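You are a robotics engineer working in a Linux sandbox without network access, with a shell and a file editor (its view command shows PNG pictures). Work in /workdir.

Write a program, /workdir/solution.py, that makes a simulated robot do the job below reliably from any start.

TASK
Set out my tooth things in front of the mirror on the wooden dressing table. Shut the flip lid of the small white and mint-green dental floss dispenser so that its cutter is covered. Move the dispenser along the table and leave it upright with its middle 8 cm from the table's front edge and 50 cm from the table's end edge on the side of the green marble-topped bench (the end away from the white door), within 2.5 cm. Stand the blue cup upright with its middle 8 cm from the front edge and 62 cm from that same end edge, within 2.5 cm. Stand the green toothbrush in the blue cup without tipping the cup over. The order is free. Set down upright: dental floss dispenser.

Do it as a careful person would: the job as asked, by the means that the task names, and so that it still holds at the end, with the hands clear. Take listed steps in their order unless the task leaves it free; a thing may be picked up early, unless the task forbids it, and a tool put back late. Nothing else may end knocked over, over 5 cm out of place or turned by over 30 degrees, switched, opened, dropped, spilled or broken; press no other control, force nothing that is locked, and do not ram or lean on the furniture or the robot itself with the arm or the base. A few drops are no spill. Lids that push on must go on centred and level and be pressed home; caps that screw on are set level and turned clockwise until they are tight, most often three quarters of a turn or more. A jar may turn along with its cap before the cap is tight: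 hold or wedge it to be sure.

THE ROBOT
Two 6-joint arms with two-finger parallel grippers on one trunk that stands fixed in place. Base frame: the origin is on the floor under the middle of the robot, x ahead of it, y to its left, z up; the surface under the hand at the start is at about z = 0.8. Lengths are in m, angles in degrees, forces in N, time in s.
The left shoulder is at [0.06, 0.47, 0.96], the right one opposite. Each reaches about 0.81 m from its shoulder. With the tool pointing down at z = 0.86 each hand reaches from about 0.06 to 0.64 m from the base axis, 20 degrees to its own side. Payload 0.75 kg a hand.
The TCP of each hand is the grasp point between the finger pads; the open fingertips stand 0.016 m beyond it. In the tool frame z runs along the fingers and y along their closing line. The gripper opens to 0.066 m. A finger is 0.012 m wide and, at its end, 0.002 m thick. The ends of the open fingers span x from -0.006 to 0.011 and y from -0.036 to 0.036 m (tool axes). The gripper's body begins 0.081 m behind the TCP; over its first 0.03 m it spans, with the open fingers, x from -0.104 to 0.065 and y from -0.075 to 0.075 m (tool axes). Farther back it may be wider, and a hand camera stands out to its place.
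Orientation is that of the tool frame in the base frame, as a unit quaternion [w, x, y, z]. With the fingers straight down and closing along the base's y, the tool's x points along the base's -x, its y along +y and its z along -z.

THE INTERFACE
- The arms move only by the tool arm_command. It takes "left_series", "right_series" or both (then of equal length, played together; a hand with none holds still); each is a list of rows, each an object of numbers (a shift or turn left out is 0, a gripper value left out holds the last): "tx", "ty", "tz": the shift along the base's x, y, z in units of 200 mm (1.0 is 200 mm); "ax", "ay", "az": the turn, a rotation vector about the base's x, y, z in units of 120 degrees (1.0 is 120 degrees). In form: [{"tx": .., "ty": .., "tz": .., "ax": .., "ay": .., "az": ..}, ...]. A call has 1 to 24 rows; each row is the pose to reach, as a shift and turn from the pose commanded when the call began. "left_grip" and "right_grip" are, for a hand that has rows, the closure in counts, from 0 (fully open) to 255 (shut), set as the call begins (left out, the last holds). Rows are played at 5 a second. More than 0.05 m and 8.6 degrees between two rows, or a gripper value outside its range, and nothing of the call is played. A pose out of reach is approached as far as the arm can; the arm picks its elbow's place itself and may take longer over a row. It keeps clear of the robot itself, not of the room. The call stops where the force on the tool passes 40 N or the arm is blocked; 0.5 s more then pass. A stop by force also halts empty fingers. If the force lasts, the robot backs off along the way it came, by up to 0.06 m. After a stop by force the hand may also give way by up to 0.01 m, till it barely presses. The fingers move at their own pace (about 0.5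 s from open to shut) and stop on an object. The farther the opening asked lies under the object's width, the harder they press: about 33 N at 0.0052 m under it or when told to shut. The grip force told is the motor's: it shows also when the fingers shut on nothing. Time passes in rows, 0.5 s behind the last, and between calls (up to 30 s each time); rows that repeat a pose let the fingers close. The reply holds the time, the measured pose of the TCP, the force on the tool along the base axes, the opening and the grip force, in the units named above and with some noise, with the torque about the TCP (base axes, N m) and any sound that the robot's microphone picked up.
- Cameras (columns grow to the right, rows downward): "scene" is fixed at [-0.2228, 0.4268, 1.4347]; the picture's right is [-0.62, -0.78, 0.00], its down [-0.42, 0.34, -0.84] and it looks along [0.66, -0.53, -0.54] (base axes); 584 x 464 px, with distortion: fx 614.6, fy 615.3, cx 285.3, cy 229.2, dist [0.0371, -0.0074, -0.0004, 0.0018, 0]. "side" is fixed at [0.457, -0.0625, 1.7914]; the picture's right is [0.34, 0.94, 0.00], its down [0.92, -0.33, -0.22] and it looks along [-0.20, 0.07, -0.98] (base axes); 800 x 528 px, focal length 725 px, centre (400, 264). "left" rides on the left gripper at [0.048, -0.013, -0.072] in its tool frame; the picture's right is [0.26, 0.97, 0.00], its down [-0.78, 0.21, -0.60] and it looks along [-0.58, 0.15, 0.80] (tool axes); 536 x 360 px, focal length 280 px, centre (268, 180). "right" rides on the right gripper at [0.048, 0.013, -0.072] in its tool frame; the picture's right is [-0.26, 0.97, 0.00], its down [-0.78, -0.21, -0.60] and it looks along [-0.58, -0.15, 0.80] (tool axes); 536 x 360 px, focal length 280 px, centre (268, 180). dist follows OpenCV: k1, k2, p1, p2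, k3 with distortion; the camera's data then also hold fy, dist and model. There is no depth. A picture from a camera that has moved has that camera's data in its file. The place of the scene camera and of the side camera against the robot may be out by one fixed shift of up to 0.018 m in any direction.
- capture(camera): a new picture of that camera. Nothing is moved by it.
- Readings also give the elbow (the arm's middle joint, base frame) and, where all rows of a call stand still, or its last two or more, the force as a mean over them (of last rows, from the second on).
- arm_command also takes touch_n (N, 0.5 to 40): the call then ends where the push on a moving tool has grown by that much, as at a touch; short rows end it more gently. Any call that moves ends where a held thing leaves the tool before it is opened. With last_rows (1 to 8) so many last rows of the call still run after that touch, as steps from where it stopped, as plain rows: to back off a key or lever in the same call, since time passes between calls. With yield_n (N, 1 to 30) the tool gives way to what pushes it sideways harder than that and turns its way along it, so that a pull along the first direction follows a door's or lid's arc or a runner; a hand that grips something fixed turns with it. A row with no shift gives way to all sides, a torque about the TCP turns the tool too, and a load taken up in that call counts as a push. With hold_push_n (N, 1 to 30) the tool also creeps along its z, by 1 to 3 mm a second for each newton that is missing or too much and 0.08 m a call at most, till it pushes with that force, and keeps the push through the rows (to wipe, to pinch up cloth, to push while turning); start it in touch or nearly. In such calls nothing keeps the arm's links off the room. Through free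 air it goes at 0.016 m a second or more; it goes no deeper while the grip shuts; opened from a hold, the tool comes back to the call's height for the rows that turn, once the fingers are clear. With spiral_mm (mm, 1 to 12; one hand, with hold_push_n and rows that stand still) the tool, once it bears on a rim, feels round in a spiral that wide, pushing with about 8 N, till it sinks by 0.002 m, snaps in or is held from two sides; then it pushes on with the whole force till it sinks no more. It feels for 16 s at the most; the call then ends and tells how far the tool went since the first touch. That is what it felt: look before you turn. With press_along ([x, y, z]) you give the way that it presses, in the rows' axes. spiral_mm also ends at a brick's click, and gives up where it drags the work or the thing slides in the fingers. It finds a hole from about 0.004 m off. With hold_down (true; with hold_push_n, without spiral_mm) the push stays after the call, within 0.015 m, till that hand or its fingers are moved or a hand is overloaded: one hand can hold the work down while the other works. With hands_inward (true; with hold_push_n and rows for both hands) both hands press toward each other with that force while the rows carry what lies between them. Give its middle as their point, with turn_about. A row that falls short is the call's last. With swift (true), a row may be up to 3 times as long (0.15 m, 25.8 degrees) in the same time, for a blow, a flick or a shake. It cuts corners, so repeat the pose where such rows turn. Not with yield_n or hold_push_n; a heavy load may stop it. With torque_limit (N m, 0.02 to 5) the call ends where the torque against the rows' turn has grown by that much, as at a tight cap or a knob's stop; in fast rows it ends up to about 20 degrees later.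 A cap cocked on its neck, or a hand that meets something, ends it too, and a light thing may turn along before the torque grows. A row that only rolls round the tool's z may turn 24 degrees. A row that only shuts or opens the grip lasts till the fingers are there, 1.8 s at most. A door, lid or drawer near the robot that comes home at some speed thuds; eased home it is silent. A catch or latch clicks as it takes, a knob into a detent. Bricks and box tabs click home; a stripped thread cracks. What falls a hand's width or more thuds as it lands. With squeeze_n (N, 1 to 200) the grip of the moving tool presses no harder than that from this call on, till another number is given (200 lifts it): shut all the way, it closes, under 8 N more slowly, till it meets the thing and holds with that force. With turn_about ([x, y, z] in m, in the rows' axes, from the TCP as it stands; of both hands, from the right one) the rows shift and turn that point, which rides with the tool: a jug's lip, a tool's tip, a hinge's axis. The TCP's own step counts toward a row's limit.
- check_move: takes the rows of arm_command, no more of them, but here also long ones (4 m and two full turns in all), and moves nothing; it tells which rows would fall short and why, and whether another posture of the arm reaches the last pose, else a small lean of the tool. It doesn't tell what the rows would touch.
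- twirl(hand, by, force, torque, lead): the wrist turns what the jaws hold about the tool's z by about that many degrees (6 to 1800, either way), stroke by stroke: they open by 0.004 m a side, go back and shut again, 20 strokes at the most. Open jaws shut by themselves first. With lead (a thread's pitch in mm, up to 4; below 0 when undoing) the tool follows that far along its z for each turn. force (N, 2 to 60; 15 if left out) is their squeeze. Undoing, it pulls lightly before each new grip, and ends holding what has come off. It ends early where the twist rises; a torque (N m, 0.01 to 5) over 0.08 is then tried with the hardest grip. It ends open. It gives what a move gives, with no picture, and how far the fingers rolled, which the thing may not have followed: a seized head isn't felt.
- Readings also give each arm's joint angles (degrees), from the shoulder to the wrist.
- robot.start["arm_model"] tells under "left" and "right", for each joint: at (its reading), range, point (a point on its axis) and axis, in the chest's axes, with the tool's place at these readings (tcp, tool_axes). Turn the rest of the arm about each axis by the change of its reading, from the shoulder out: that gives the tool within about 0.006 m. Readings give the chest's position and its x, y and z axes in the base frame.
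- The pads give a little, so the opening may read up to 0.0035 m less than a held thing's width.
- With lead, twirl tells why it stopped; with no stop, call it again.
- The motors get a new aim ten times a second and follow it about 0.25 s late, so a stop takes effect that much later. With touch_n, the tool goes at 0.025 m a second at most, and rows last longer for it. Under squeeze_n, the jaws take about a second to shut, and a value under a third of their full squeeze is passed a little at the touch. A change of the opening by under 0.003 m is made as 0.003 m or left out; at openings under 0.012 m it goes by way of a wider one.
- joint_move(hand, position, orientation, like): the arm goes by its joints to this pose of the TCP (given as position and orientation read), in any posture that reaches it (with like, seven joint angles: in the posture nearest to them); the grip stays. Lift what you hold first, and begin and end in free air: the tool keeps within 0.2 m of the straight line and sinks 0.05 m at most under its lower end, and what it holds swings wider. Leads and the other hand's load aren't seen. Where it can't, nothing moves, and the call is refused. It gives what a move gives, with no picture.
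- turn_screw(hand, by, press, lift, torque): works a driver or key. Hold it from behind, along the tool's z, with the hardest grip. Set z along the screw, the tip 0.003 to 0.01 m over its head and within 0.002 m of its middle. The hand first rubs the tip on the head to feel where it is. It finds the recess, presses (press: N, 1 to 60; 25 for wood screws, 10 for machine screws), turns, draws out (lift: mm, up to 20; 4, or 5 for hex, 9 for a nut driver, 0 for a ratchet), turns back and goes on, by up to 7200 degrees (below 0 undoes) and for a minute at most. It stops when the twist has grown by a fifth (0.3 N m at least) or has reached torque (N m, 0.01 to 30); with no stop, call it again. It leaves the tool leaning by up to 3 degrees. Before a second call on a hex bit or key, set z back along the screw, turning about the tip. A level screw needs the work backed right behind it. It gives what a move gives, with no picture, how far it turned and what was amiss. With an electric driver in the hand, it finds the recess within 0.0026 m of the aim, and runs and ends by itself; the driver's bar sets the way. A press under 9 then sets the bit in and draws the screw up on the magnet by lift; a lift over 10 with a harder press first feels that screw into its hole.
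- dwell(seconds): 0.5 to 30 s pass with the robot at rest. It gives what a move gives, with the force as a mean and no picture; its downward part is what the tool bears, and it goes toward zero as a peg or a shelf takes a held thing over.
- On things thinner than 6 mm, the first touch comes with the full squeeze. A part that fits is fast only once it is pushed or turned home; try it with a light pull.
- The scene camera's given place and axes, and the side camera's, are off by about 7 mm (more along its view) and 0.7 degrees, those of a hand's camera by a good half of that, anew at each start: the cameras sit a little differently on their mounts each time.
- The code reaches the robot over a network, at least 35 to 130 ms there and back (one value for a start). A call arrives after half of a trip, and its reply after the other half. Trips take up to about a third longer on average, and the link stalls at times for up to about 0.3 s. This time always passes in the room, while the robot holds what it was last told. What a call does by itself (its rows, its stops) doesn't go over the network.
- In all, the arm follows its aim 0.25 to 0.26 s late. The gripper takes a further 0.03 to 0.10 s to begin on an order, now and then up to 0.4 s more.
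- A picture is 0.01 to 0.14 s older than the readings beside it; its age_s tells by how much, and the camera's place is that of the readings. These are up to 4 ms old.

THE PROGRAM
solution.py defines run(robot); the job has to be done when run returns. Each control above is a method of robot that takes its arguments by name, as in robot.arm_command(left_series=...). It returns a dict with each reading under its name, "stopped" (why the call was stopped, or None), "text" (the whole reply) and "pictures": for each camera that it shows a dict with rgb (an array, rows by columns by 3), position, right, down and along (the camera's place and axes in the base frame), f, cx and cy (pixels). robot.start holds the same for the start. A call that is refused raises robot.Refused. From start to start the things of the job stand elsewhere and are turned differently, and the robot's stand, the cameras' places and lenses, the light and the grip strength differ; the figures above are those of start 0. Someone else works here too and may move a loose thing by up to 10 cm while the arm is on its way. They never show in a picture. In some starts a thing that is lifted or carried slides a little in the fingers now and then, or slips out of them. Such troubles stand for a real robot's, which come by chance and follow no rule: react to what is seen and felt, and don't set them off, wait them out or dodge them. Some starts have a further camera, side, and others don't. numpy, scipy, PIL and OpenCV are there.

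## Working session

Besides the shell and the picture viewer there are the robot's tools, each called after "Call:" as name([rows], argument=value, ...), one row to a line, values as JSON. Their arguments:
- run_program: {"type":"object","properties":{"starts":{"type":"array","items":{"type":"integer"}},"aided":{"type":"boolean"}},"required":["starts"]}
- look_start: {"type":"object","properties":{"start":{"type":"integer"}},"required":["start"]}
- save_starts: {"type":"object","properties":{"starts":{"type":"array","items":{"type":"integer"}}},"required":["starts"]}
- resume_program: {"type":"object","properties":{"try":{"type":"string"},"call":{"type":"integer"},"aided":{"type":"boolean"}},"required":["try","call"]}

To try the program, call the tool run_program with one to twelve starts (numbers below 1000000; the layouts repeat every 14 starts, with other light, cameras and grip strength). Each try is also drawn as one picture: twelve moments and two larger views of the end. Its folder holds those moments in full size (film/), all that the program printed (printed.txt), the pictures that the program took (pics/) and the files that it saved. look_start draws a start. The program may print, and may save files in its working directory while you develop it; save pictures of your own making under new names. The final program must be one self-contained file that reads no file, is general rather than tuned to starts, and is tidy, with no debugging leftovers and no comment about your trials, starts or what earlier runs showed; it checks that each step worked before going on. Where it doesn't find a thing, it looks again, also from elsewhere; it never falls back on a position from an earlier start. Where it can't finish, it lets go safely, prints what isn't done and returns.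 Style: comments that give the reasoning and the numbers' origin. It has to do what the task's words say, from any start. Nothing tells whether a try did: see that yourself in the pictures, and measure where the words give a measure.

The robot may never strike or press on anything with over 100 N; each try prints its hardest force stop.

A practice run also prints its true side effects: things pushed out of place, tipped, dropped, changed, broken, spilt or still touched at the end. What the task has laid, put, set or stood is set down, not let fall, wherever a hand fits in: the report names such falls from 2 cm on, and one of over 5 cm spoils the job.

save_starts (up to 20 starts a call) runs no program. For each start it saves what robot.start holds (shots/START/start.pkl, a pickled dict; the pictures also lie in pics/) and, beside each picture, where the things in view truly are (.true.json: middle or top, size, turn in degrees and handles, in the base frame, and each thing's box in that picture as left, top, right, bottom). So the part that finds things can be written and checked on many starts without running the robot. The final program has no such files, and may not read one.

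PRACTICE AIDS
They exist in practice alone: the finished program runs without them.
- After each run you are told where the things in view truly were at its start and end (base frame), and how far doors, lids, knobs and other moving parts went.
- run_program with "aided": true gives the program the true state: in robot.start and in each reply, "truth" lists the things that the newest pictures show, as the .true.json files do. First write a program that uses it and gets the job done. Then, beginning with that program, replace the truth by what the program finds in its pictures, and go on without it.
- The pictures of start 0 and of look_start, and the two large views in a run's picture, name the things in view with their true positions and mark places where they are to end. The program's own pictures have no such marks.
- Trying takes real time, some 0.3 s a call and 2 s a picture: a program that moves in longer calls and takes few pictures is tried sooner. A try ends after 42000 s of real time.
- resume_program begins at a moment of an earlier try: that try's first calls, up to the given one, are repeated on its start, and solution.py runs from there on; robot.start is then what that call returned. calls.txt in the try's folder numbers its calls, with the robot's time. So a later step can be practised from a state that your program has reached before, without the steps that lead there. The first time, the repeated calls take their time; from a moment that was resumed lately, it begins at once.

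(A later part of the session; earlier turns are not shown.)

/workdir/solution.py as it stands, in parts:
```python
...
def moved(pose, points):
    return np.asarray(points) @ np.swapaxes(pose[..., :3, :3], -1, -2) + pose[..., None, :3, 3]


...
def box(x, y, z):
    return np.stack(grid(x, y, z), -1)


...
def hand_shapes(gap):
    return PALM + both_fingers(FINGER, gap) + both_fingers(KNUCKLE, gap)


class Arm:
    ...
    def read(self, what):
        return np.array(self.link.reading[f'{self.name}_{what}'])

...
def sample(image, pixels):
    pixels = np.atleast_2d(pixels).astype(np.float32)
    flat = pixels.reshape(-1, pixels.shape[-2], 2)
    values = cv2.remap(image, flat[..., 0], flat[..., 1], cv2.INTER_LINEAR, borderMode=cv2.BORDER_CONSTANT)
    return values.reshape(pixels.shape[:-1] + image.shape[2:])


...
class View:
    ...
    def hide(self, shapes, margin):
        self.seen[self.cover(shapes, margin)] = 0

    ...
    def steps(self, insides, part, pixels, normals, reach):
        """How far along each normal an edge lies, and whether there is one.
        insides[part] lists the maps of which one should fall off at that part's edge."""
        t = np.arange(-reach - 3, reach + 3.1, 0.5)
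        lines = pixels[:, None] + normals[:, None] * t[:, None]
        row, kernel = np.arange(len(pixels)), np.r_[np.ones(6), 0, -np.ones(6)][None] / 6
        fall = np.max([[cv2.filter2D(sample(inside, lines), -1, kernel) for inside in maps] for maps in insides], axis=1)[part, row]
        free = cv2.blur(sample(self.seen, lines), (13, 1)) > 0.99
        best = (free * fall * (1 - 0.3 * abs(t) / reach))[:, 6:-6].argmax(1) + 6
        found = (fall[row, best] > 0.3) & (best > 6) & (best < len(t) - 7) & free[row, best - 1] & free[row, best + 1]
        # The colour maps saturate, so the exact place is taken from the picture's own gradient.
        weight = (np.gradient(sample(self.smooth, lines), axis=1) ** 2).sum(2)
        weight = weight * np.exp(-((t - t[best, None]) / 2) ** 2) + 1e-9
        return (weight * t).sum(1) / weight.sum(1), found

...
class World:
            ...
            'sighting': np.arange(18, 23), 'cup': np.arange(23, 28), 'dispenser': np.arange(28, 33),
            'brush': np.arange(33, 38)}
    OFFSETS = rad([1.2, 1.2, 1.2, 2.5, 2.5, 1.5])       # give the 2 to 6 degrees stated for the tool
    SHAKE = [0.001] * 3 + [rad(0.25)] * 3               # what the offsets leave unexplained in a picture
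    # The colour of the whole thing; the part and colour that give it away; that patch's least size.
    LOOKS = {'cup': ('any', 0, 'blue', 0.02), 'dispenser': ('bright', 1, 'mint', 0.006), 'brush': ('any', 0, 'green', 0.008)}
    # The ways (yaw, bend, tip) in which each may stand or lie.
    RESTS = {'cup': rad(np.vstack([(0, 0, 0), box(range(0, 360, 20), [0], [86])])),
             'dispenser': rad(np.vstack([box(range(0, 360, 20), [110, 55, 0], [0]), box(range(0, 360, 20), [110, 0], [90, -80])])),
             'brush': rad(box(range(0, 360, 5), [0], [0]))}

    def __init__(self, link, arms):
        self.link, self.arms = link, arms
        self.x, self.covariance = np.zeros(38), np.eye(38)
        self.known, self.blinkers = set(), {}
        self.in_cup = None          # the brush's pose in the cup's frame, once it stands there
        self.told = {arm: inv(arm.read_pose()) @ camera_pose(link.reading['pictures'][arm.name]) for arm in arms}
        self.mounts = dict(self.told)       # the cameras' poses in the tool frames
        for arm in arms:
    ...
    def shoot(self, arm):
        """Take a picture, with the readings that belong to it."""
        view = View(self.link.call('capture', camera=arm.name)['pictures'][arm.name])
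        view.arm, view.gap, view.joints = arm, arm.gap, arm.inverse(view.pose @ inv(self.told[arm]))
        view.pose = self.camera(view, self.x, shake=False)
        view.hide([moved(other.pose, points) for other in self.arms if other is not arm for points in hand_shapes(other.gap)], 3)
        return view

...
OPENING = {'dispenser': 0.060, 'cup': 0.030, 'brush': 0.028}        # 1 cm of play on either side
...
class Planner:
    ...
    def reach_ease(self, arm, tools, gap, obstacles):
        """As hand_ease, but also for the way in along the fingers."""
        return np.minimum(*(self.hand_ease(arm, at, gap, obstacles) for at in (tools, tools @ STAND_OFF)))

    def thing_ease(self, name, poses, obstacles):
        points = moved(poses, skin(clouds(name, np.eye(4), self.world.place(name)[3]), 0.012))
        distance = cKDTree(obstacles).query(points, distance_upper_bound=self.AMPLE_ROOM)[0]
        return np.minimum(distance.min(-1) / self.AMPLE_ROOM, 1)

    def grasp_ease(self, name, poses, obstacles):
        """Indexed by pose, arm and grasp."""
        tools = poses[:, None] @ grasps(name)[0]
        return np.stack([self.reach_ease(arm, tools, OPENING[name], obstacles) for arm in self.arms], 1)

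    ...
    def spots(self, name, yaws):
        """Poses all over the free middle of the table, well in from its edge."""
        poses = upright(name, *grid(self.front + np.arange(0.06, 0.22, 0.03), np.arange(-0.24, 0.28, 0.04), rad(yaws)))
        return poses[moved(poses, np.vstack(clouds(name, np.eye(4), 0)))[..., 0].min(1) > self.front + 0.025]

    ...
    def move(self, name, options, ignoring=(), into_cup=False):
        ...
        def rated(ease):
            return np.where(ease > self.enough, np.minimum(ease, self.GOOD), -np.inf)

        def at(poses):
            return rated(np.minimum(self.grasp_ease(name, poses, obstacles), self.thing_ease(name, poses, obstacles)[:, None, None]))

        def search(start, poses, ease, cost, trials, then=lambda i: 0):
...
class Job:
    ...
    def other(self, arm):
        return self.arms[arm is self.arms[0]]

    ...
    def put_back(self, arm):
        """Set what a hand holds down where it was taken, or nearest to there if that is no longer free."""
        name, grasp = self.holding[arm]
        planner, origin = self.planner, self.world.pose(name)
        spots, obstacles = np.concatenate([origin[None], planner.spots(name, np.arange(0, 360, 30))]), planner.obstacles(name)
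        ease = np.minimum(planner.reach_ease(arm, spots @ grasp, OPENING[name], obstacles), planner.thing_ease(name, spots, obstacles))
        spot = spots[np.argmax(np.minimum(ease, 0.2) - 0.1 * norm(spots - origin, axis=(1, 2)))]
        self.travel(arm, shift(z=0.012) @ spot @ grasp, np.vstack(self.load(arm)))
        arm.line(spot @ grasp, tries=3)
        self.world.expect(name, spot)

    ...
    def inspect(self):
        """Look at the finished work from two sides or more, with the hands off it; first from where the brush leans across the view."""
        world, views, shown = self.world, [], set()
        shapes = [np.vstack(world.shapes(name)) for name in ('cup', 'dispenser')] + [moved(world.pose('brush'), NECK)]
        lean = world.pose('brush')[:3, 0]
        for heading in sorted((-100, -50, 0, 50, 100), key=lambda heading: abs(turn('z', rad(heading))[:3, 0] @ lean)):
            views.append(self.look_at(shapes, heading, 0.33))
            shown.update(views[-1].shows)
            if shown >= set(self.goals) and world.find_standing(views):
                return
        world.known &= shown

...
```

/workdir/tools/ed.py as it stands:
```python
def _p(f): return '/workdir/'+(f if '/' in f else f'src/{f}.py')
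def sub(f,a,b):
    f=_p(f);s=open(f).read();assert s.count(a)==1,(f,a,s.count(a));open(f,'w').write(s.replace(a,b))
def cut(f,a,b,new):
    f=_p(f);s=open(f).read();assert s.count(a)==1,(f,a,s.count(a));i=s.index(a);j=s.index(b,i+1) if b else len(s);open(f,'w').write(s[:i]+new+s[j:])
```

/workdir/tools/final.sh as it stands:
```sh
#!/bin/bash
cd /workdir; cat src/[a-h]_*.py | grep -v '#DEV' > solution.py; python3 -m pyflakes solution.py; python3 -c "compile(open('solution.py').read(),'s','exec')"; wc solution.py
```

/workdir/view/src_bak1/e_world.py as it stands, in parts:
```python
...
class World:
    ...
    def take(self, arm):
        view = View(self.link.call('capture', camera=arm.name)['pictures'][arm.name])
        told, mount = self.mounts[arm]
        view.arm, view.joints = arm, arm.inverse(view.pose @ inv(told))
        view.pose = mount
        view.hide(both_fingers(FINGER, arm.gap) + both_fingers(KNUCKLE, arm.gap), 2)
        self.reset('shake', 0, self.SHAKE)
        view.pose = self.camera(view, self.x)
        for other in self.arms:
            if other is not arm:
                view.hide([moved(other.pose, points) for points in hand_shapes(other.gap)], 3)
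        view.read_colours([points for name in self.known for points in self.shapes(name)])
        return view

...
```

```bash
cd /workdir; cat > /tmp/e.py <<'E'
exec(open('/workdir/tools/ed.py').read())
sub('h_job','''        spots, obstacles = np.concatenate([origin[None], planner.spots(name, np.arange(0, 360, 30))]), planner.obstacles(name)
        ease = np.minimum(planner.reach_ease(arm, spots @ grasp, OPENING[name], obstacles), planner.thing_ease(name, spots, obstacles))
''','''        spots = np.concatenate([origin[None], planner.spots(name, np.arange(0, 360, 30))])
        obstacles = planner.obstacles(name)
        ease = np.minimum(planner.reach_ease(arm, spots @ grasp, OPENING[name], obstacles),
                          planner.thing_ease(name, spots, obstacles))
''')
sub('h_job','''        """Look at the finished work from two sides or more, with the hands off it; first from where the brush leans across the view."""
''','''        """Look at the finished work from two sides or more, with the hands off it;
        first from where the brush leans across the view."""
''')
sub('g_plan','''            return rated(np.minimum(self.grasp_ease(name, poses, obstacles), self.thing_ease(name, poses, obstacles)[:, None, None]))
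''','''            room = self.thing_ease(name, poses, obstacles)[:, None, None]
            return rated(np.minimum(self.grasp_ease(name, poses, obstacles), room))
''')
sub('d_view','''        fall = np.max([[cv2.filter2D(sample(inside, lines), -1, kernel) for inside in maps] for maps in insides], axis=1)[part, row]
''','''        falls = [[cv2.filter2D(sample(inside, lines), -1, kernel) for inside in maps] for maps in insides]
        fall = np.max(falls, axis=1)[part, row]
''')
sub('e_world','''             'dispenser': rad(np.vstack([box(range(0, 360, 20), [110, 55, 0], [0]), box(range(0, 360, 20), [110, 0], [90, -80])])),
''','''             'dispenser': rad(np.vstack([box(range(0, 360, 20), [110, 55, 0], [0]),
                                         box(range(0, 360, 20), [110, 0], [90, -80])])),
''')
sub('e_world','''        view.hide([moved(other.pose, points) for other in self.arms if other is not arm for points in hand_shapes(other.gap)], 3)
''','''        for other in self.arms:
            if other is not arm:
                view.hide([moved(other.pose, points) for points in hand_shapes(other.gap)], 3)
''')
E
python3 /tmp/e.py; bash tools/final.sh 2>/dev/null; md5sum solution.py; cp solution.py dev/final_v1.py
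```

```text
 1448  9252 76759 solution.py
b8ff6c6f5255b0a5ca02bf22b1a95b6a  solution.py
```

Call:
run_program(starts=[100,101,102,103,104,105,106,107,108,109,110,111])

```text
start 100: the program ran to its end; ended at 338 s after 224 calls; force stops 0; side effects: none; picture: runs/022_start100/film.png
truly, at the start (base frame, m): dental floss box lid middle [0.352, -0.013, 0.842], turned to 110.0 degrees (shut 0.0, open 130.0); dental floss box middle [0.36, 0.001, 0.818], turned 149.0 degrees; dressing table top [0.362, -0.06, 0.8], turned -90.0 degrees; rinse cup middle [0.408, -0.091, 0.843], turned 111.0 degrees; toothbrush middle [0.443, 0.114, 0.808], turned 92.0 degrees; curling iron switch middle [0.396, -0.23, 0.841], slid to 0.0 (shut 0.0, open 0.022); mirror face middle [0.623, 0.1, 1.035], turned to 0.0 degrees (shut 0.0, open 40.0); curling iron middle [0.513, -0.23, 0.821], turned 0.0 degrees; hair wax jar lid middle [0.4, 0.382, 0.843], turned -91.0 degrees; nail polish bottle cap middle [0.574, -0.078, 0.855], turned -85.0 degrees; curling iron clamp middle [0.546, -0.23, 0.844], turned to -0.0 degrees (shut 0.0, open 25.0); nail polish bottle cap middle [0.574, -0.042, 0.855], turned -82.0 degrees; lighted mirror dial middle [0.586, 0.1, 0.835], turned to 0.0 degrees (shut 0.0, open 120.0); hair wax jar middle [0.4, 0.382, 0.823], turned -91.0 degrees; nail polish bottle middle [0.574, -0.078, 0.825], turned -85.0 degrees; nail polish bottle cap middle [0.61, -0.078, 0.855], turned -81.0 degrees
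truly, at the end (base frame, m): dental floss box lid middle [0.354, 0.157, 0.842], turned to -0.0 degrees (shut 0.0, open 130.0); dental floss box middle [0.354, 0.157, 0.818], turned -180.0 degrees; dressing table top [0.362, -0.06, 0.8], turned -90.0 degrees; rinse cup middle [0.352, 0.04, 0.843], turned 108.0 degrees; toothbrush middle [0.374, 0.047, 0.888], turned 17.0 degrees; lipstick cap middle [0.36, 0.52, 0.847], turned -94.0 degrees; hair wax jar lid middle [0.4, 0.382, 0.843], turned -91.0 degrees; lipstick cap middle [0.391, 0.521, 0.847], turned -89.0 degrees; lipstick middle [0.36, 0.52, 0.832], turned -94.0 degrees; lipstick cap middle [0.42, 0.52, 0.847], turned -84.0 degrees; hair wax jar middle [0.4, 0.382, 0.823], turned -91.0 degrees; claw hair clip jaw middle [0.396, 0.462, 0.815], turned to -0.0 degrees (shut 0.0, open 38.0); hair dryer switch middle [0.393, -0.556, 0.843], slid to -0.0 (shut 0.0, open 0.024); lipstick middle [0.391, 0.521, 0.832], turned -89.0 degrees; claw hair clip middle [0.416, 0.461, 0.822], turned -92.0 degrees; lipstick middle [0.42, 0.52, 0.832], turned -84.0 degrees
truly, parts that move: dental floss box lid turns from 0 (shut) to 130 (open) degrees: 110 at the start, -0 to 110 on the way, -0 at the end; curling iron switch slides from 0 (shut) to 22 (open) mm: 0 at the start, 0 to 0 on the way, 0 at the end; mirror face turns from 0 (shut) to 40 (open) degrees: 0 at the start, 0 to 0 on the way, 0 at the end; curling iron clamp turns from 0 (shut) to 25 (open) degrees: -0 at the start, -0 to -0 on the way, -0 at the end; lighted mirror dial turns from 0 (shut) to 120 (open) degrees: 0 at the start, 0 to 0 on the way, 0 at the end; hair dryer switch slides from 0 (shut) to 24 (open) mm: -0 at the start, -0 to -0 on the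 way, -0 at the end; center dresser drawer slides from 0 (shut) to 328 (open) mm: 0 at the start, 0 to 0 on the way, 0 at the end; heated roller set switch slides from 0 (shut) to 16 (open) mm: 0 at the start, 0 to 0 on the way, 0 at the end
Looking again: the brush is not where it was.
The tooth things are set out.

start 101: the program ran to its end; ended at 405 s after 285 calls; force stops 0; side effects: none; picture: runs/022_start101/film.png
truly, at the start (base frame, m): dental floss box lid middle [0.355, -0.041, 0.842], turned to 110.0 degrees (shut 0.0, open 130.0); dental floss box middle [0.339, -0.037, 0.818], turned -106.0 degrees; dressing table top [0.362, -0.11, 0.8], turned -90.0 degrees; rinse cup middle [0.334, -0.15, 0.843], turned 16.0 degrees; toothbrush middle [0.399, 0.064, 0.808], turned -3.0 degrees; curling iron switch middle [0.396, -0.28, 0.841], slid to 0.0 (shut 0.0, open 0.022); mirror face middle [0.623, 0.05, 1.035], turned to 0.0 degrees (shut 0.0, open 40.0); hair wax jar lid middle [0.4, 0.332, 0.843], turned -91.0 degrees; hair wax jar middle [0.4, 0.332, 0.823], turned -91.0 degrees; curling iron middle [0.513, -0.28, 0.821], turned 0.0 degrees; nail polish bottle cap middle [0.574, -0.128, 0.855], turned -85.0 degrees; nail polish bottle cap middle [0.574, -0.092, 0.855], turned -82.0 degrees; lighted mirror dial middle [0.586, 0.05, 0.835], turned to 0.0 degrees (shut 0.0, open 120.0); curling iron clamp middle [0.546, -0.28, 0.844], turned to -0.0 degrees (shut 0.0, open 25.0); nail polish bottle middle [0.574, -0.128, 0.825], turned -85.0 degrees; nail polish bottle middle [0.574, -0.092, 0.825], turned -82.0 degrees
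truly, at the end (base frame, m): dental floss box lid middle [0.355, 0.105, 0.842], turned to -0.0 degrees (shut 0.0, open 130.0); dental floss box middle [0.355, 0.105, 0.818], turned -180.0 degrees; dressing table top [0.362, -0.11, 0.8], turned -90.0 degrees; rinse cup middle [0.348, -0.013, 0.843], turned 18.0 degrees; toothbrush middle [0.35, 0.01, 0.889], turned 87.0 degrees; lipstick cap middle [0.36, 0.47, 0.847], turned -94.0 degrees; lipstick cap middle [0.39, 0.472, 0.847], turned -89.0 degrees; lipstick middle [0.36, 0.47, 0.832], turned -94.0 degrees; lipstick cap middle [0.42, 0.47, 0.847], turned -84.0 degrees; hair wax jar lid middle [0.4, 0.332, 0.843], turned -91.0 degrees; lipstick middle [0.39, 0.472, 0.832], turned -89.0 degrees; claw hair clip jaw middle [0.396, 0.412, 0.815], turned to -0.0 degrees (shut 0.0, open 38.0); lipstick middle [0.42, 0.47, 0.832], turned -84.0 degrees; hair wax jar middle [0.4, 0.332, 0.823], turned -91.0 degrees; claw hair clip middle [0.416, 0.411, 0.822], turned -92.0 degrees; curling iron switch middle [0.396, -0.28, 0.841], slid to 0.0 (shut 0.0, open 0.022)
truly, parts that move: dental floss box lid turns from 0 (shut) to 130 (open) degrees: 110 at the start, -0 to 110.1 on the way, -0 at the end; curling iron switch slides from 0 (shut) to 22 (open) mm: 0 at the start, 0 to 0 on the way, 0 at the end; mirror face turns from 0 (shut) to 40 (open) degrees: 0 at the start, 0 to 0 on the way, 0 at the end; lighted mirror dial turns from 0 (shut) to 120 (open) degrees: 0 at the start, 0 to 0 on the way, 0 at the end; curling iron clamp turns from 0 (shut) to 25 (open) degrees: -0 at the start, -0 to -0 on the way, -0 at the end; hair dryer switch slides from 0 (shut) to 24 (open) mm: -0 at the start, -0 to -0 on the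 way, -0 at the end; heated roller set switch slides from 0 (shut) to 16 (open) mm: 0 at the start, 0 to 0 on the way, 0 at the end; center dresser drawer slides from 0 (shut) to 328 (open) mm: 0 at the start, 0 to 0 on the way, 0 at the end
The tooth things are set out.

start 102: the program ran to its end; ended at 313 s after 217 calls; force stops 0; side effects: none; picture: runs/022_start102/film.png
truly, at the start (base frame, m): dental floss box lid middle [0.384, -0.031, 0.842], turned to 110.0 degrees (shut 0.0, open 130.0); dental floss box middle [0.4, -0.027, 0.818], turned 105.0 degrees; dressing table top [0.362, -0.11, 0.8], turned -90.0 degrees; rinse cup middle [0.316, -0.075, 0.843], turned -58.0 degrees; toothbrush middle [0.434, 0.138, 0.808], turned -101.0 degrees; hair wax jar lid middle [0.4, 0.332, 0.843], turned -91.0 degrees; hair wax jar middle [0.4, 0.332, 0.823], turned -91.0 degrees; curling iron switch middle [0.396, -0.28, 0.841], slid to 0.0 (shut 0.0, open 0.022); mirror face middle [0.623, 0.05, 1.035], turned to 0.0 degrees (shut 0.0, open 40.0); heated roller set switch middle [0.528, 0.34, 0.841], slid to 0.0 (shut 0.0, open 0.016); claw hair clip jaw middle [0.396, 0.412, 0.815], turned to -0.0 degrees (shut 0.0, open 38.0); claw hair clip middle [0.416, 0.411, 0.822], turned -92.0 degrees; heated roller middle [0.577, 0.324, 0.861], turned -90.0 degrees; lighted mirror dial middle [0.586, 0.05, 0.835], turned to 0.0 degrees (shut 0.0, open 120.0); lipstick cap middle [0.36, 0.47, 0.847], turned -94.0 degrees; lipstick cap middle [0.391, 0.471, 0.847], turned -89.0 degrees
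truly, at the end (base frame, m): dental floss box lid middle [0.352, 0.11, 0.842], turned to -0.0 degrees (shut 0.0, open 130.0); dental floss box middle [0.352, 0.111, 0.818], turned -13.0 degrees; dressing table top [0.362, -0.11, 0.8], turned -90.0 degrees; rinse cup middle [0.35, -0.012, 0.843], turned -58.0 degrees; toothbrush middle [0.351, -0.035, 0.889], turned -89.0 degrees; lipstick cap middle [0.36, 0.47, 0.847], turned -94.0 degrees; lipstick cap middle [0.391, 0.471, 0.847], turned -89.0 degrees; lipstick middle [0.36, 0.47, 0.832], turned -94.0 degrees; lipstick cap middle [0.42, 0.47, 0.847], turned -84.0 degrees; hair wax jar lid middle [0.4, 0.332, 0.843], turned -91.0 degrees; lipstick middle [0.391, 0.471, 0.832], turned -89.0 degrees; claw hair clip jaw middle [0.396, 0.412, 0.815], turned to -0.0 degrees (shut 0.0, open 38.0); lipstick middle [0.42, 0.47, 0.832], turned -84.0 degrees; hair wax jar middle [0.4, 0.332, 0.823], turned -91.0 degrees; claw hair clip middle [0.416, 0.411, 0.822], turned -92.0 degrees; curling iron switch middle [0.396, -0.28, 0.841], slid to 0.0 (shut 0.0, open 0.022)
truly, parts that move: dental floss box lid turns from 0 (shut) to 130 (open) degrees: 110 at the start, -0 to 110.1 on the way, -0 at the end; curling iron switch slides from 0 (shut) to 22 (open) mm: 0 at the start, 0 to 0 on the way, 0 at the end; mirror face turns from 0 (shut) to 40 (open) degrees: 0 at the start, 0 to 0 on the way, 0 at the end; heated roller set switch slides from 0 (shut) to 16 (open) mm: 0 at the start, 0 to 0 on the way, 0 at the end; claw hair clip jaw turns from 0 (shut) to 38 (open) degrees: -0 at the start, -0 to -0 on the way, -0 at the end; lighted mirror dial turns from 0 (shut) to 120 (open) degrees: 0 at the start, 0 to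 0 on the way, 0 at the end; hair dryer switch slides from 0 (shut) to 24 (open) mm: -0 at the start, -0 to -0 on the way, -0 at the end; center dresser drawer slides from 0 (shut) to 328 (open) mm: 0 at the start, 0 to 0 on the way, 0 at the end
The tooth things are set out.

start 103: the program ran to its end; ended at 323 s after 214 calls; force stops 0; side effects: none; picture: runs/022_start103/film.png
truly, at the start (base frame, m): dental floss box lid middle [0.371, -0.114, 0.842], turned to 110.0 degrees (shut 0.0, open 130.0); dental floss box middle [0.357, -0.105, 0.818], turned -124.0 degrees; dressing table top [0.362, -0.11, 0.8], turned -90.0 degrees; rinse cup middle [0.44, -0.148, 0.843], turned -110.0 degrees; toothbrush middle [0.438, 0.137, 0.808], turned -85.0 degrees; curling iron switch middle [0.396, -0.28, 0.841], slid to 0.0 (shut 0.0, open 0.022); mirror face middle [0.623, 0.05, 1.035], turned to 0.0 degrees (shut 0.0, open 40.0); hair wax jar lid middle [0.4, 0.332, 0.843], turned -91.0 degrees; curling iron middle [0.513, -0.28, 0.821], turned 0.0 degrees; hair wax jar middle [0.4, 0.332, 0.823], turned -91.0 degrees; curling iron clamp middle [0.546, -0.28, 0.844], turned to -0.0 degrees (shut 0.0, open 25.0); nail polish bottle cap middle [0.574, -0.128, 0.855], turned -85.0 degrees; nail polish bottle cap middle [0.574, -0.092, 0.855], turned -82.0 degrees; lighted mirror dial middle [0.586, 0.05, 0.835], turned to 0.0 degrees (shut 0.0, open 120.0); nail polish bottle middle [0.574, -0.128, 0.825], turned -85.0 degrees; nail polish bottle cap middle [0.61, -0.128, 0.855], turned -81.0 degrees
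truly, at the end (base frame, m): dental floss box lid middle [0.352, 0.107, 0.842], turned to -0.0 degrees (shut 0.0, open 130.0); dental floss box middle [0.352, 0.107, 0.818], turned 1.0 degrees; dressing table top [0.362, -0.11, 0.8], turned -90.0 degrees; rinse cup middle [0.352, -0.012, 0.843], turned -110.0 degrees; toothbrush middle [0.35, -0.036, 0.888], turned -95.0 degrees; lipstick cap middle [0.36, 0.47, 0.847], turned -94.0 degrees; lipstick cap middle [0.391, 0.471, 0.847], turned -89.0 degrees; lipstick middle [0.36, 0.47, 0.832], turned -94.0 degrees; lipstick cap middle [0.42, 0.47, 0.847], turned -84.0 degrees; hair wax jar lid middle [0.4, 0.332, 0.843], turned -91.0 degrees; lipstick middle [0.391, 0.471, 0.832], turned -89.0 degrees; claw hair clip jaw middle [0.396, 0.412, 0.815], turned to -0.0 degrees (shut 0.0, open 38.0); lipstick middle [0.42, 0.47, 0.832], turned -84.0 degrees; hair wax jar middle [0.4, 0.332, 0.823], turned -91.0 degrees; claw hair clip middle [0.416, 0.411, 0.822], turned -92.0 degrees; curling iron switch middle [0.396, -0.28, 0.841], slid to 0.0 (shut 0.0, open 0.022)
truly, parts that move: dental floss box lid turns from 0 (shut) to 130 (open) degrees: 110 at the start, -0 to 110.1 on the way, -0 at the end; curling iron switch slides from 0 (shut) to 22 (open) mm: 0 at the start, 0 to 0 on the way, 0 at the end; mirror face turns from 0 (shut) to 40 (open) degrees: 0 at the start, 0 to 0 on the way, 0 at the end; curling iron clamp turns from 0 (shut) to 25 (open) degrees: -0 at the start, -0 to -0 on the way, -0 at the end; lighted mirror dial turns from 0 (shut) to 120 (open) degrees: 0 at the start, 0 to 0 on the way, 0 at the end; hair dryer switch slides from 0 (shut) to 24 (open) mm: -0 at the start, -0 to -0 on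 the way, -0 at the end; center dresser drawer slides from 0 (shut) to 328 (open) mm: 0 at the start, 0 to 0 on the way, 0 at the end; heated roller set switch slides from 0 (shut) to 16 (open) mm: 0 at the start, 0 to 0 on the way, 0 at the end
The tooth things are set out.

start 104: the program ran to its end; ended at 1996 s after 973 calls; force stops 0; side effects: none; picture: runs/022_start104/film.png
truly, at the start (base frame, m): dental floss box lid middle [0.346, -0.068, 0.842], turned to 110.0 degrees (shut 0.0, open 130.0); dental floss box middle [0.352, -0.053, 0.818], turned 159.0 degrees; dressing table top [0.362, -0.16, 0.8], turned -90.0 degrees; rinse cup middle [0.448, -0.204, 0.843], turned -125.0 degrees; toothbrush middle [0.436, 0.061, 0.808], turned 96.0 degrees; curling iron switch middle [0.396, -0.33, 0.841], slid to 0.0 (shut 0.0, open 0.022); hair wax jar lid middle [0.4, 0.282, 0.843], turned -91.0 degrees; mirror face middle [0.623, 0.0, 1.035], turned to 0.0 degrees (shut 0.0, open 40.0); hair wax jar middle [0.4, 0.282, 0.823], turned -91.0 degrees; nail polish bottle cap middle [0.574, -0.178, 0.855], turned -85.0 degrees; curling iron middle [0.513, -0.33, 0.821], turned 0.0 degrees; nail polish bottle cap middle [0.574, -0.142, 0.855], turned -82.0 degrees; curling iron clamp middle [0.546, -0.33, 0.844], turned to -0.0 degrees (shut 0.0, open 25.0); claw hair clip jaw middle [0.396, 0.362, 0.815], turned to -0.0 degrees (shut 0.0, open 38.0); heated roller set switch middle [0.528, 0.29, 0.841], slid to 0.0 (shut 0.0, open 0.016); lighted mirror dial middle [0.586, 0.0, 0.835], turned to 0.0 degrees (shut 0.0, open 120.0)
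truly, at the end (base frame, m): dental floss box lid middle [0.357, 0.054, 0.842], turned to -0.0 degrees (shut 0.0, open 130.0); dental floss box middle [0.357, 0.054, 0.818], turned 179.0 degrees; dressing table top [0.362, -0.16, 0.8], turned -90.0 degrees; rinse cup middle [0.351, -0.064, 0.843], turned -126.0 degrees; toothbrush middle [0.524, 0.072, 0.808], turned 91.0 degrees; lipstick cap middle [0.36, 0.42, 0.847], turned -94.0 degrees; lipstick cap middle [0.391, 0.421, 0.847], turned -89.0 degrees; lipstick middle [0.36, 0.42, 0.832], turned -94.0 degrees; lipstick cap middle [0.42, 0.42, 0.847], turned -84.0 degrees; curling iron switch middle [0.396, -0.33, 0.841], slid to 0.0 (shut 0.0, open 0.022); lipstick middle [0.391, 0.421, 0.832], turned -89.0 degrees; eye shadow compact lid middle [0.39, 0.482, 0.815], turned to -0.0 degrees (shut 0.0, open 115.0); hair wax jar lid middle [0.4, 0.282, 0.843], turned -91.0 degrees; lipstick middle [0.42, 0.42, 0.832], turned -84.0 degrees; claw hair clip jaw middle [0.396, 0.362, 0.815], turned to -0.0 degrees (shut 0.0, open 38.0); eye shadow compact middle [0.391, 0.482, 0.805], turned -89.0 degrees
truly, parts that move: dental floss box lid turns from 0 (shut) to 130 (open) degrees: 110 at the start, -0 to 110 on the way, -0 at the end; curling iron switch slides from 0 (shut) to 22 (open) mm: 0 at the start, 0 to 0 on the way, 0 at the end; mirror face turns from 0 (shut) to 40 (open) degrees: 0 at the start, 0 to 0 on the way, 0 at the end; curling iron clamp turns from 0 (shut) to 25 (open) degrees: -0 at the start, -0 to -0 on the way, -0 at the end; claw hair clip jaw turns from 0 (shut) to 38 (open) degrees: -0 at the start, -0 to -0 on the way, -0 at the end; heated roller set switch slides from 0 (shut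) to 16 (open) mm: 0 at the start, 0 to 0 on the way, 0 at the end; lighted mirror dial turns from 0 (shut) to 120 (open) degrees: 0 at the start, 0 to 0 on the way, 0 at the end; hair dryer switch slides from 0 (shut) to 24 (open) mm: -0 at the start, -0 to -0 on the way, -0 at the end
Looking again: the brush is not where it was.
Looking again: there is no safe way to move the brush.
Looking again: there is no safe way to move the brush.
Looking again: there is no safe way to move the brush.
Looking again: there is no safe way to move the brush.
Looking again: there is no safe way to move the brush.
Looking again: there is no safe way to move the brush.
Looking again: there is no safe way to move the brush.
Looking again: there is no safe way to move the brush.
Giving up: things kept going wrong.
Not done: stand the brush in the cup.

start 105: the program ran to its end; ended at 437 s after 298 calls; force stops 1, the hardest at 40 N; side effects: none; picture: runs/022_start105/film.png
truly, at the start (base frame, m): dental floss box lid middle [0.301, -0.155, 0.842], turned to 110.0 degrees (shut 0.0, open 130.0); dental floss box middle [0.287, -0.164, 0.818], turned -56.0 degrees; dressing table top [0.362, -0.16, 0.8], turned -90.0 degrees; rinse cup middle [0.422, -0.044, 0.843], turned -1.0 degrees; toothbrush middle [0.441, 0.02, 0.808], turned -180.0 degrees; curling iron switch middle [0.396, -0.33, 0.841], slid to 0.0 (shut 0.0, open 0.022); mirror face middle [0.623, 0.0, 1.035], turned to 0.0 degrees (shut 0.0, open 40.0); hair wax jar lid middle [0.4, 0.282, 0.843], turned -91.0 degrees; curling iron middle [0.513, -0.33, 0.821], turned 0.0 degrees; nail polish bottle cap middle [0.574, -0.178, 0.855], turned -85.0 degrees; nail polish bottle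 cap middle [0.574, -0.142, 0.855], turned -82.0 degrees; hair wax jar middle [0.4, 0.282, 0.823], turned -91.0 degrees; curling iron clamp middle [0.546, -0.33, 0.844], turned to -0.0 degrees (shut 0.0, open 25.0); lighted mirror dial middle [0.586, 0.0, 0.835], turned to 0.0 degrees (shut 0.0, open 120.0); nail polish bottle middle [0.574, -0.178, 0.825], turned -85.0 degrees; nail polish bottle cap middle [0.61, -0.178, 0.855], turned -81.0 degrees
truly, at the end (base frame, m): dental floss box lid middle [0.354, 0.06, 0.842], turned to -0.0 degrees (shut 0.0, open 130.0); dental floss box middle [0.354, 0.06, 0.818], turned -14.0 degrees; dressing table top [0.362, -0.16, 0.8], turned -90.0 degrees; rinse cup middle [0.355, -0.058, 0.843], turned 0.0 degrees; toothbrush middle [0.344, -0.079, 0.888], turned -117.0 degrees; lipstick cap middle [0.36, 0.42, 0.847], turned -94.0 degrees; lipstick cap middle [0.391, 0.421, 0.847], turned -89.0 degrees; lipstick middle [0.36, 0.42, 0.832], turned -94.0 degrees; lipstick cap middle [0.42, 0.42, 0.847], turned -84.0 degrees; curling iron switch middle [0.396, -0.33, 0.841], slid to 0.0 (shut 0.0, open 0.022); lipstick middle [0.391, 0.421, 0.832], turned -89.0 degrees; eye shadow compact lid middle [0.39, 0.482, 0.815], turned to -0.0 degrees (shut 0.0, open 115.0); lipstick middle [0.42, 0.42, 0.832], turned -84.0 degrees; claw hair clip jaw middle [0.396, 0.362, 0.815], turned to -0.0 degrees (shut 0.0, open 38.0); hair wax jar lid middle [0.4, 0.282, 0.843], turned -91.0 degrees; eye shadow compact middle [0.391, 0.482, 0.805], turned -89.0 degrees
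truly, parts that move: dental floss box lid turns from 0 (shut) to 130 (open) degrees: 110 at the start, -0 to 110.1 on the way, -0 at the end; curling iron switch slides from 0 (shut) to 22 (open) mm: 0 at the start, 0 to 0 on the way, 0 at the end; mirror face turns from 0 (shut) to 40 (open) degrees: 0 at the start, 0 to 0 on the way, 0 at the end; curling iron clamp turns from 0 (shut) to 25 (open) degrees: -0 at the start, -0 to -0 on the way, -0 at the end; lighted mirror dial turns from 0 (shut) to 120 (open) degrees: 0 at the start, 0 to 0 on the way, 0 at the end; hair dryer switch slides from 0 (shut) to 24 (open) mm: -0 at the start, -0 to -0 on the way, -0 at the end; claw hair clip jaw turns from 0 (shut) to 38 (open) degrees: -0 at the start, -0 to -0 on the way, -0 at the end; heated roller set switch slides from 0 (shut) to 16 (open) mm: 0 at the start, 0 to 0 on the way, 0 at the end
Looking again: the left arm was stopped: stopped in row 17 (left hand): the force on the tool passed its limit at 40 N (the readings are from after the stop); the commanded pose is now the measured one.
The tooth things are set out.

start 106: the program ran to its end; ended at 2060 s after 999 calls; force stops 0; side effects: none; picture: runs/022_start106/film.png
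truly, at the start (base frame, m): dental floss box lid middle [0.371, -0.071, 0.842], turned to 110.0 degrees (shut 0.0, open 130.0); dental floss box middle [0.384, -0.06, 0.818], turned 131.0 degrees; dressing table top [0.362, -0.16, 0.8], turned -90.0 degrees; rinse cup middle [0.397, -0.18, 0.843], turned 27.0 degrees; toothbrush middle [0.451, 0.071, 0.808], turned 91.0 degrees; curling iron switch middle [0.396, -0.33, 0.841], slid to 0.0 (shut 0.0, open 0.022); hair wax jar lid middle [0.4, 0.282, 0.843], turned -91.0 degrees; hair wax jar middle [0.4, 0.282, 0.823], turned -91.0 degrees; nail polish bottle cap middle [0.574, -0.178, 0.855], turned -85.0 degrees; nail polish bottle cap middle [0.574, -0.142, 0.855], turned -82.0 degrees; curling iron middle [0.513, -0.33, 0.821], turned 0.0 degrees; mirror face middle [0.623, 0.0, 1.035], turned to 0.0 degrees (shut 0.0, open 40.0); curling iron clamp middle [0.546, -0.33, 0.844], turned to -0.0 degrees (shut 0.0, open 25.0); nail polish bottle middle [0.574, -0.178, 0.825], turned -85.0 degrees; nail polish bottle middle [0.574, -0.142, 0.825], turned -82.0 degrees; nail polish bottle cap middle [0.61, -0.178, 0.855], turned -81.0 degrees
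truly, at the end (base frame, m): dental floss box lid middle [0.351, 0.052, 0.842], turned to -0.0 degrees (shut 0.0, open 130.0); dental floss box middle [0.351, 0.053, 0.818], turned 0.0 degrees; dressing table top [0.362, -0.16, 0.8], turned -90.0 degrees; rinse cup middle [0.351, -0.066, 0.843], turned 28.0 degrees; toothbrush middle [0.527, 0.042, 0.808], turned 89.0 degrees; lipstick cap middle [0.36, 0.42, 0.847], turned -94.0 degrees; lipstick middle [0.36, 0.42, 0.832], turned -94.0 degrees; curling iron switch middle [0.396, -0.33, 0.841], slid to 0.0 (shut 0.0, open 0.022); hair wax jar lid middle [0.4, 0.282, 0.843], turned -91.0 degrees; claw hair clip jaw middle [0.396, 0.362, 0.815], turned to -0.0 degrees (shut 0.0, open 38.0); claw hair clip middle [0.416, 0.361, 0.822], turned -92.0 degrees; hair wax jar middle [0.4, 0.282, 0.823], turned -91.0 degrees; hair dryer switch middle [0.393, -0.656, 0.843], slid to -0.0 (shut 0.0, open 0.024); curling iron middle [0.513, -0.33, 0.821], turned 0.0 degrees; heated roller set switch middle [0.528, 0.29, 0.841], slid to 0.0 (shut 0.0, open 0.016); hair dryer middle [0.434, -0.602, 0.837], turned -90.0 degrees
truly, parts that move: dental floss box lid turns from 0 (shut) to 130 (open) degrees: 110 at the start, -0 to 110.1 on the way, -0 at the end; curling iron switch slides from 0 (shut) to 22 (open) mm: 0 at the start, 0 to 0 on the way, 0 at the end; mirror face turns from 0 (shut) to 40 (open) degrees: 0 at the start, 0 to 0 on the way, 0 at the end; curling iron clamp turns from 0 (shut) to 25 (open) degrees: -0 at the start, -0 to -0 on the way, -0 at the end; claw hair clip jaw turns from 0 (shut) to 38 (open) degrees: -0 at the start, -0 to -0 on the way, -0 at the end; hair dryer switch slides from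 0 (shut) to 24 (open) mm: -0 at the start, -0 to -0 on the way, -0 at the end; heated roller set switch slides from 0 (shut) to 16 (open) mm: 0 at the start, 0 to 0 on the way, 0 at the end; lighted mirror dial turns from 0 (shut) to 120 (open) degrees: 0 at the start, 0 to 0 on the way, 0 at the end
Looking again: the brush is not where it was.
Looking again: there is no safe way to move the brush.
Looking again: there is no safe way to move the brush.
Looking again: there is no safe way to move the brush.
Looking again: there is no safe way to move the brush.
Looking again: there is no safe way to move the brush.
Looking again: there is no safe way to move the brush.
Looking again: there is no safe way to move the brush.
Looking again: there is no safe way to move the brush.
Giving up: things kept going wrong.
Not done: stand the brush in the cup.

start 107: the program ran to its end; ended at 319 s after 214 calls; force stops 0; side effects: none; picture: runs/022_start107/film.png
truly, at the start (base frame, m): dental floss box lid middle [0.387, -0.12, 0.842], turned to 110.0 degrees (shut 0.0, open 130.0); dental floss box middle [0.38, -0.105, 0.818], turned -154.0 degrees; dressing table top [0.362, -0.06, 0.8], turned -90.0 degrees; rinse cup middle [0.431, 0.034, 0.843], turned -23.0 degrees; toothbrush middle [0.441, 0.12, 0.808], turned -180.0 degrees; curling iron switch middle [0.396, -0.23, 0.841], slid to 0.0 (shut 0.0, open 0.022); curling iron middle [0.513, -0.23, 0.821], turned 0.0 degrees; curling iron clamp middle [0.546, -0.23, 0.844], turned to -0.0 degrees (shut 0.0, open 25.0); nail polish bottle cap middle [0.574, -0.078, 0.855], turned -85.0 degrees; nail polish bottle cap middle [0.574, -0.042, 0.855], turned -82.0 degrees; mirror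 face middle [0.623, 0.1, 1.035], turned to 0.0 degrees (shut 0.0, open 40.0); nail polish bottle middle [0.574, -0.078, 0.825], turned -85.0 degrees; curling iron cord middle [0.548, -0.279, 0.809]; nail polish bottle cap middle [0.61, -0.078, 0.855], turned -81.0 degrees; nail polish bottle middle [0.574, -0.042, 0.825], turned -82.0 degrees; nail polish bottle cap middle [0.61, -0.043, 0.855], turned -94.0 degrees
truly, at the end (base frame, m): dental floss box lid middle [0.352, 0.155, 0.842], turned to -0.0 degrees (shut 0.0, open 130.0); dental floss box middle [0.352, 0.154, 0.818], turned 166.0 degrees; dressing table top [0.362, -0.06, 0.8], turned -90.0 degrees; rinse cup middle [0.355, 0.034, 0.843], turned -23.0 degrees; toothbrush middle [0.338, 0.018, 0.888], turned -138.0 degrees; lipstick cap middle [0.36, 0.52, 0.847], turned -94.0 degrees; hair wax jar lid middle [0.4, 0.382, 0.843], turned -91.0 degrees; lipstick cap middle [0.391, 0.521, 0.847], turned -89.0 degrees; lipstick middle [0.36, 0.52, 0.832], turned -94.0 degrees; lipstick cap middle [0.42, 0.52, 0.847], turned -84.0 degrees; hair wax jar middle [0.4, 0.382, 0.823], turned -91.0 degrees; claw hair clip jaw middle [0.396, 0.462, 0.815], turned to -0.0 degrees (shut 0.0, open 38.0); hair dryer switch middle [0.393, -0.556, 0.843], slid to -0.0 (shut 0.0, open 0.024); lipstick middle [0.391, 0.521, 0.832], turned -89.0 degrees; claw hair clip middle [0.416, 0.461, 0.822], turned -92.0 degrees; lipstick middle [0.42, 0.52, 0.832], turned -84.0 degrees
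truly, parts that move: dental floss box lid turns from 0 (shut) to 130 (open) degrees: 110 at the start, -0 to 110 on the way, -0 at the end; curling iron switch slides from 0 (shut) to 22 (open) mm: 0 at the start, 0 to 0 on the way, 0 at the end; curling iron clamp turns from 0 (shut) to 25 (open) degrees: -0 at the start, -0 to -0 on the way, -0 at the end; mirror face turns from 0 (shut) to 40 (open) degrees: 0 at the start, 0 to 0 on the way, 0 at the end; hair dryer switch slides from 0 (shut) to 24 (open) mm: -0 at the start, -0 to -0 on the way, -0 at the end; lighted mirror dial turns from 0 (shut) to 120 (open) degrees: 0 at the start, 0 to 0 on the way, 0 at the end; center dresser drawer slides from 0 (shut) to 328 (open) mm: 0 at the start, 0 to 0 on the way, 0 at the end; heated roller set switch slides from 0 (shut) to 16 (open) mm: 0 at the start, 0 to 0 on the way, 0 at the end
The tooth things are set out.

start 108: the program ran to its end; ended at 419 s after 298 calls; force stops 0; side effects: none; picture: runs/022_start108/film.png
truly, at the start (base frame, m): dental floss box lid middle [0.33, -0.073, 0.842], turned to 110.0 degrees (shut 0.0, open 130.0); dental floss box middle [0.344, -0.082, 0.818], turned 58.0 degrees; dressing table top [0.412, -0.06, 0.8], turned -90.0 degrees; rinse cup middle [0.474, -0.078, 0.843], turned 0.0 degrees; toothbrush middle [0.453, 0.088, 0.808], turned 89.0 degrees; curling iron switch middle [0.446, -0.23, 0.841], slid to 0.0 (shut 0.0, open 0.022); curling iron middle [0.563, -0.23, 0.821], turned 0.0 degrees; curling iron clamp middle [0.596, -0.23, 0.844], turned to -0.0 degrees (shut 0.0, open 25.0); nail polish bottle cap middle [0.624, -0.078, 0.855], turned -85.0 degrees; mirror face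 middle [0.673, 0.1, 1.035], turned to 0.0 degrees (shut 0.0, open 40.0); nail polish bottle cap middle [0.624, -0.042, 0.855], turned -82.0 degrees; curling iron cord middle [0.598, -0.279, 0.809]; nail polish bottle middle [0.624, -0.078, 0.825], turned -85.0 degrees; hair wax jar lid middle [0.45, 0.382, 0.843], turned -91.0 degrees; nail polish bottle cap middle [0.66, -0.078, 0.855], turned -81.0 degrees; nail polish bottle middle [0.624, -0.042, 0.825], turned -82.0 degrees
truly, at the end (base frame, m): dental floss box lid middle [0.402, 0.155, 0.842], turned to -0.0 degrees (shut 0.0, open 130.0); dental floss box middle [0.402, 0.156, 0.818], turned 0.0 degrees; dressing table top [0.412, -0.06, 0.8], turned -90.0 degrees; rinse cup middle [0.403, 0.034, 0.843], turned -8.0 degrees; toothbrush middle [0.426, 0.039, 0.889], turned 14.0 degrees; lipstick cap middle [0.41, 0.52, 0.847], turned -94.0 degrees; hair wax jar lid middle [0.45, 0.382, 0.843], turned -91.0 degrees; lipstick cap middle [0.441, 0.521, 0.847], turned -89.0 degrees; lipstick middle [0.41, 0.52, 0.832], turned -94.0 degrees; hair dryer switch middle [0.443, -0.556, 0.843], slid to -0.0 (shut 0.0, open 0.024); hair wax jar middle [0.45, 0.382, 0.823], turned -91.0 degrees; lipstick cap middle [0.47, 0.52, 0.847], turned -84.0 degrees; claw hair clip jaw middle [0.446, 0.462, 0.815], turned to -0.0 degrees (shut 0.0, open 38.0); lipstick middle [0.441, 0.521, 0.832], turned -89.0 degrees; claw hair clip middle [0.466, 0.461, 0.822], turned -92.0 degrees; lipstick middle [0.47, 0.52, 0.832], turned -84.0 degrees
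truly, parts that move: dental floss box lid turns from 0 (shut) to 130 (open) degrees: 110 at the start, -0 to 110.1 on the way, -0 at the end; curling iron switch slides from 0 (shut) to 22 (open) mm: 0 at the start, 0 to 0 on the way, 0 at the end; curling iron clamp turns from 0 (shut) to 25 (open) degrees: -0 at the start, -0 to -0 on the way, -0 at the end; mirror face turns from 0 (shut) to 40 (open) degrees: 0 at the start, 0 to 0 on the way, 0 at the end; lighted mirror dial turns from 0 (shut) to 120 (open) degrees: 0 at the start, 0 to 0 on the way, 0 at the end; center dresser drawer slides from 0 (shut) to 328 (open) mm: 0 at the start, 0 to 0 on the way, 0 at the end; hair dryer switch slides from 0 (shut) to 24 (open) mm: -0 at the start, -0 to -0 on the way, -0 at the end; heated roller set switch slides from 0 (shut) to 16 (open) mm: 0 at the start, 0 to 0 on the way, 0 at the end
Looking again: the brush is not where it was.
The tooth things are set out.

start 109: the program ran to its end; ended at 311 s after 204 calls; force stops 0; side effects: none; picture: runs/022_start109/film.png
truly, at the start (base frame, m): dental floss box lid middle [0.301, -0.071, 0.842], turned to 110.0 degrees (shut 0.0, open 130.0); dental floss box middle [0.317, -0.07, 0.818], turned 93.0 degrees; dressing table top [0.362, -0.16, 0.8], turned -90.0 degrees; rinse cup middle [0.431, -0.189, 0.843], turned 6.0 degrees; toothbrush middle [0.436, 0.083, 0.808], turned -112.0 degrees; hair wax jar lid middle [0.4, 0.282, 0.843], turned -91.0 degrees; mirror face middle [0.623, 0.0, 1.035], turned to 0.0 degrees (shut 0.0, open 40.0); curling iron switch middle [0.396, -0.33, 0.841], slid to 0.0 (shut 0.0, open 0.022); hair wax jar middle [0.4, 0.282, 0.823],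 turned -91.0 degrees; lighted mirror dial middle [0.586, 0.0, 0.835], turned to 0.0 degrees (shut 0.0, open 120.0); curling iron middle [0.513, -0.33, 0.821], turned 0.0 degrees; heated roller set switch middle [0.528, 0.29, 0.841], slid to 0.0 (shut 0.0, open 0.016); claw hair clip jaw middle [0.396, 0.362, 0.815], turned to -0.0 degrees (shut 0.0, open 38.0); nail polish bottle cap middle [0.574, -0.178, 0.855], turned -85.0 degrees; claw hair clip middle [0.416, 0.361, 0.822], turned -92.0 degrees; heated roller middle [0.577, 0.274, 0.861], turned -90.0 degrees
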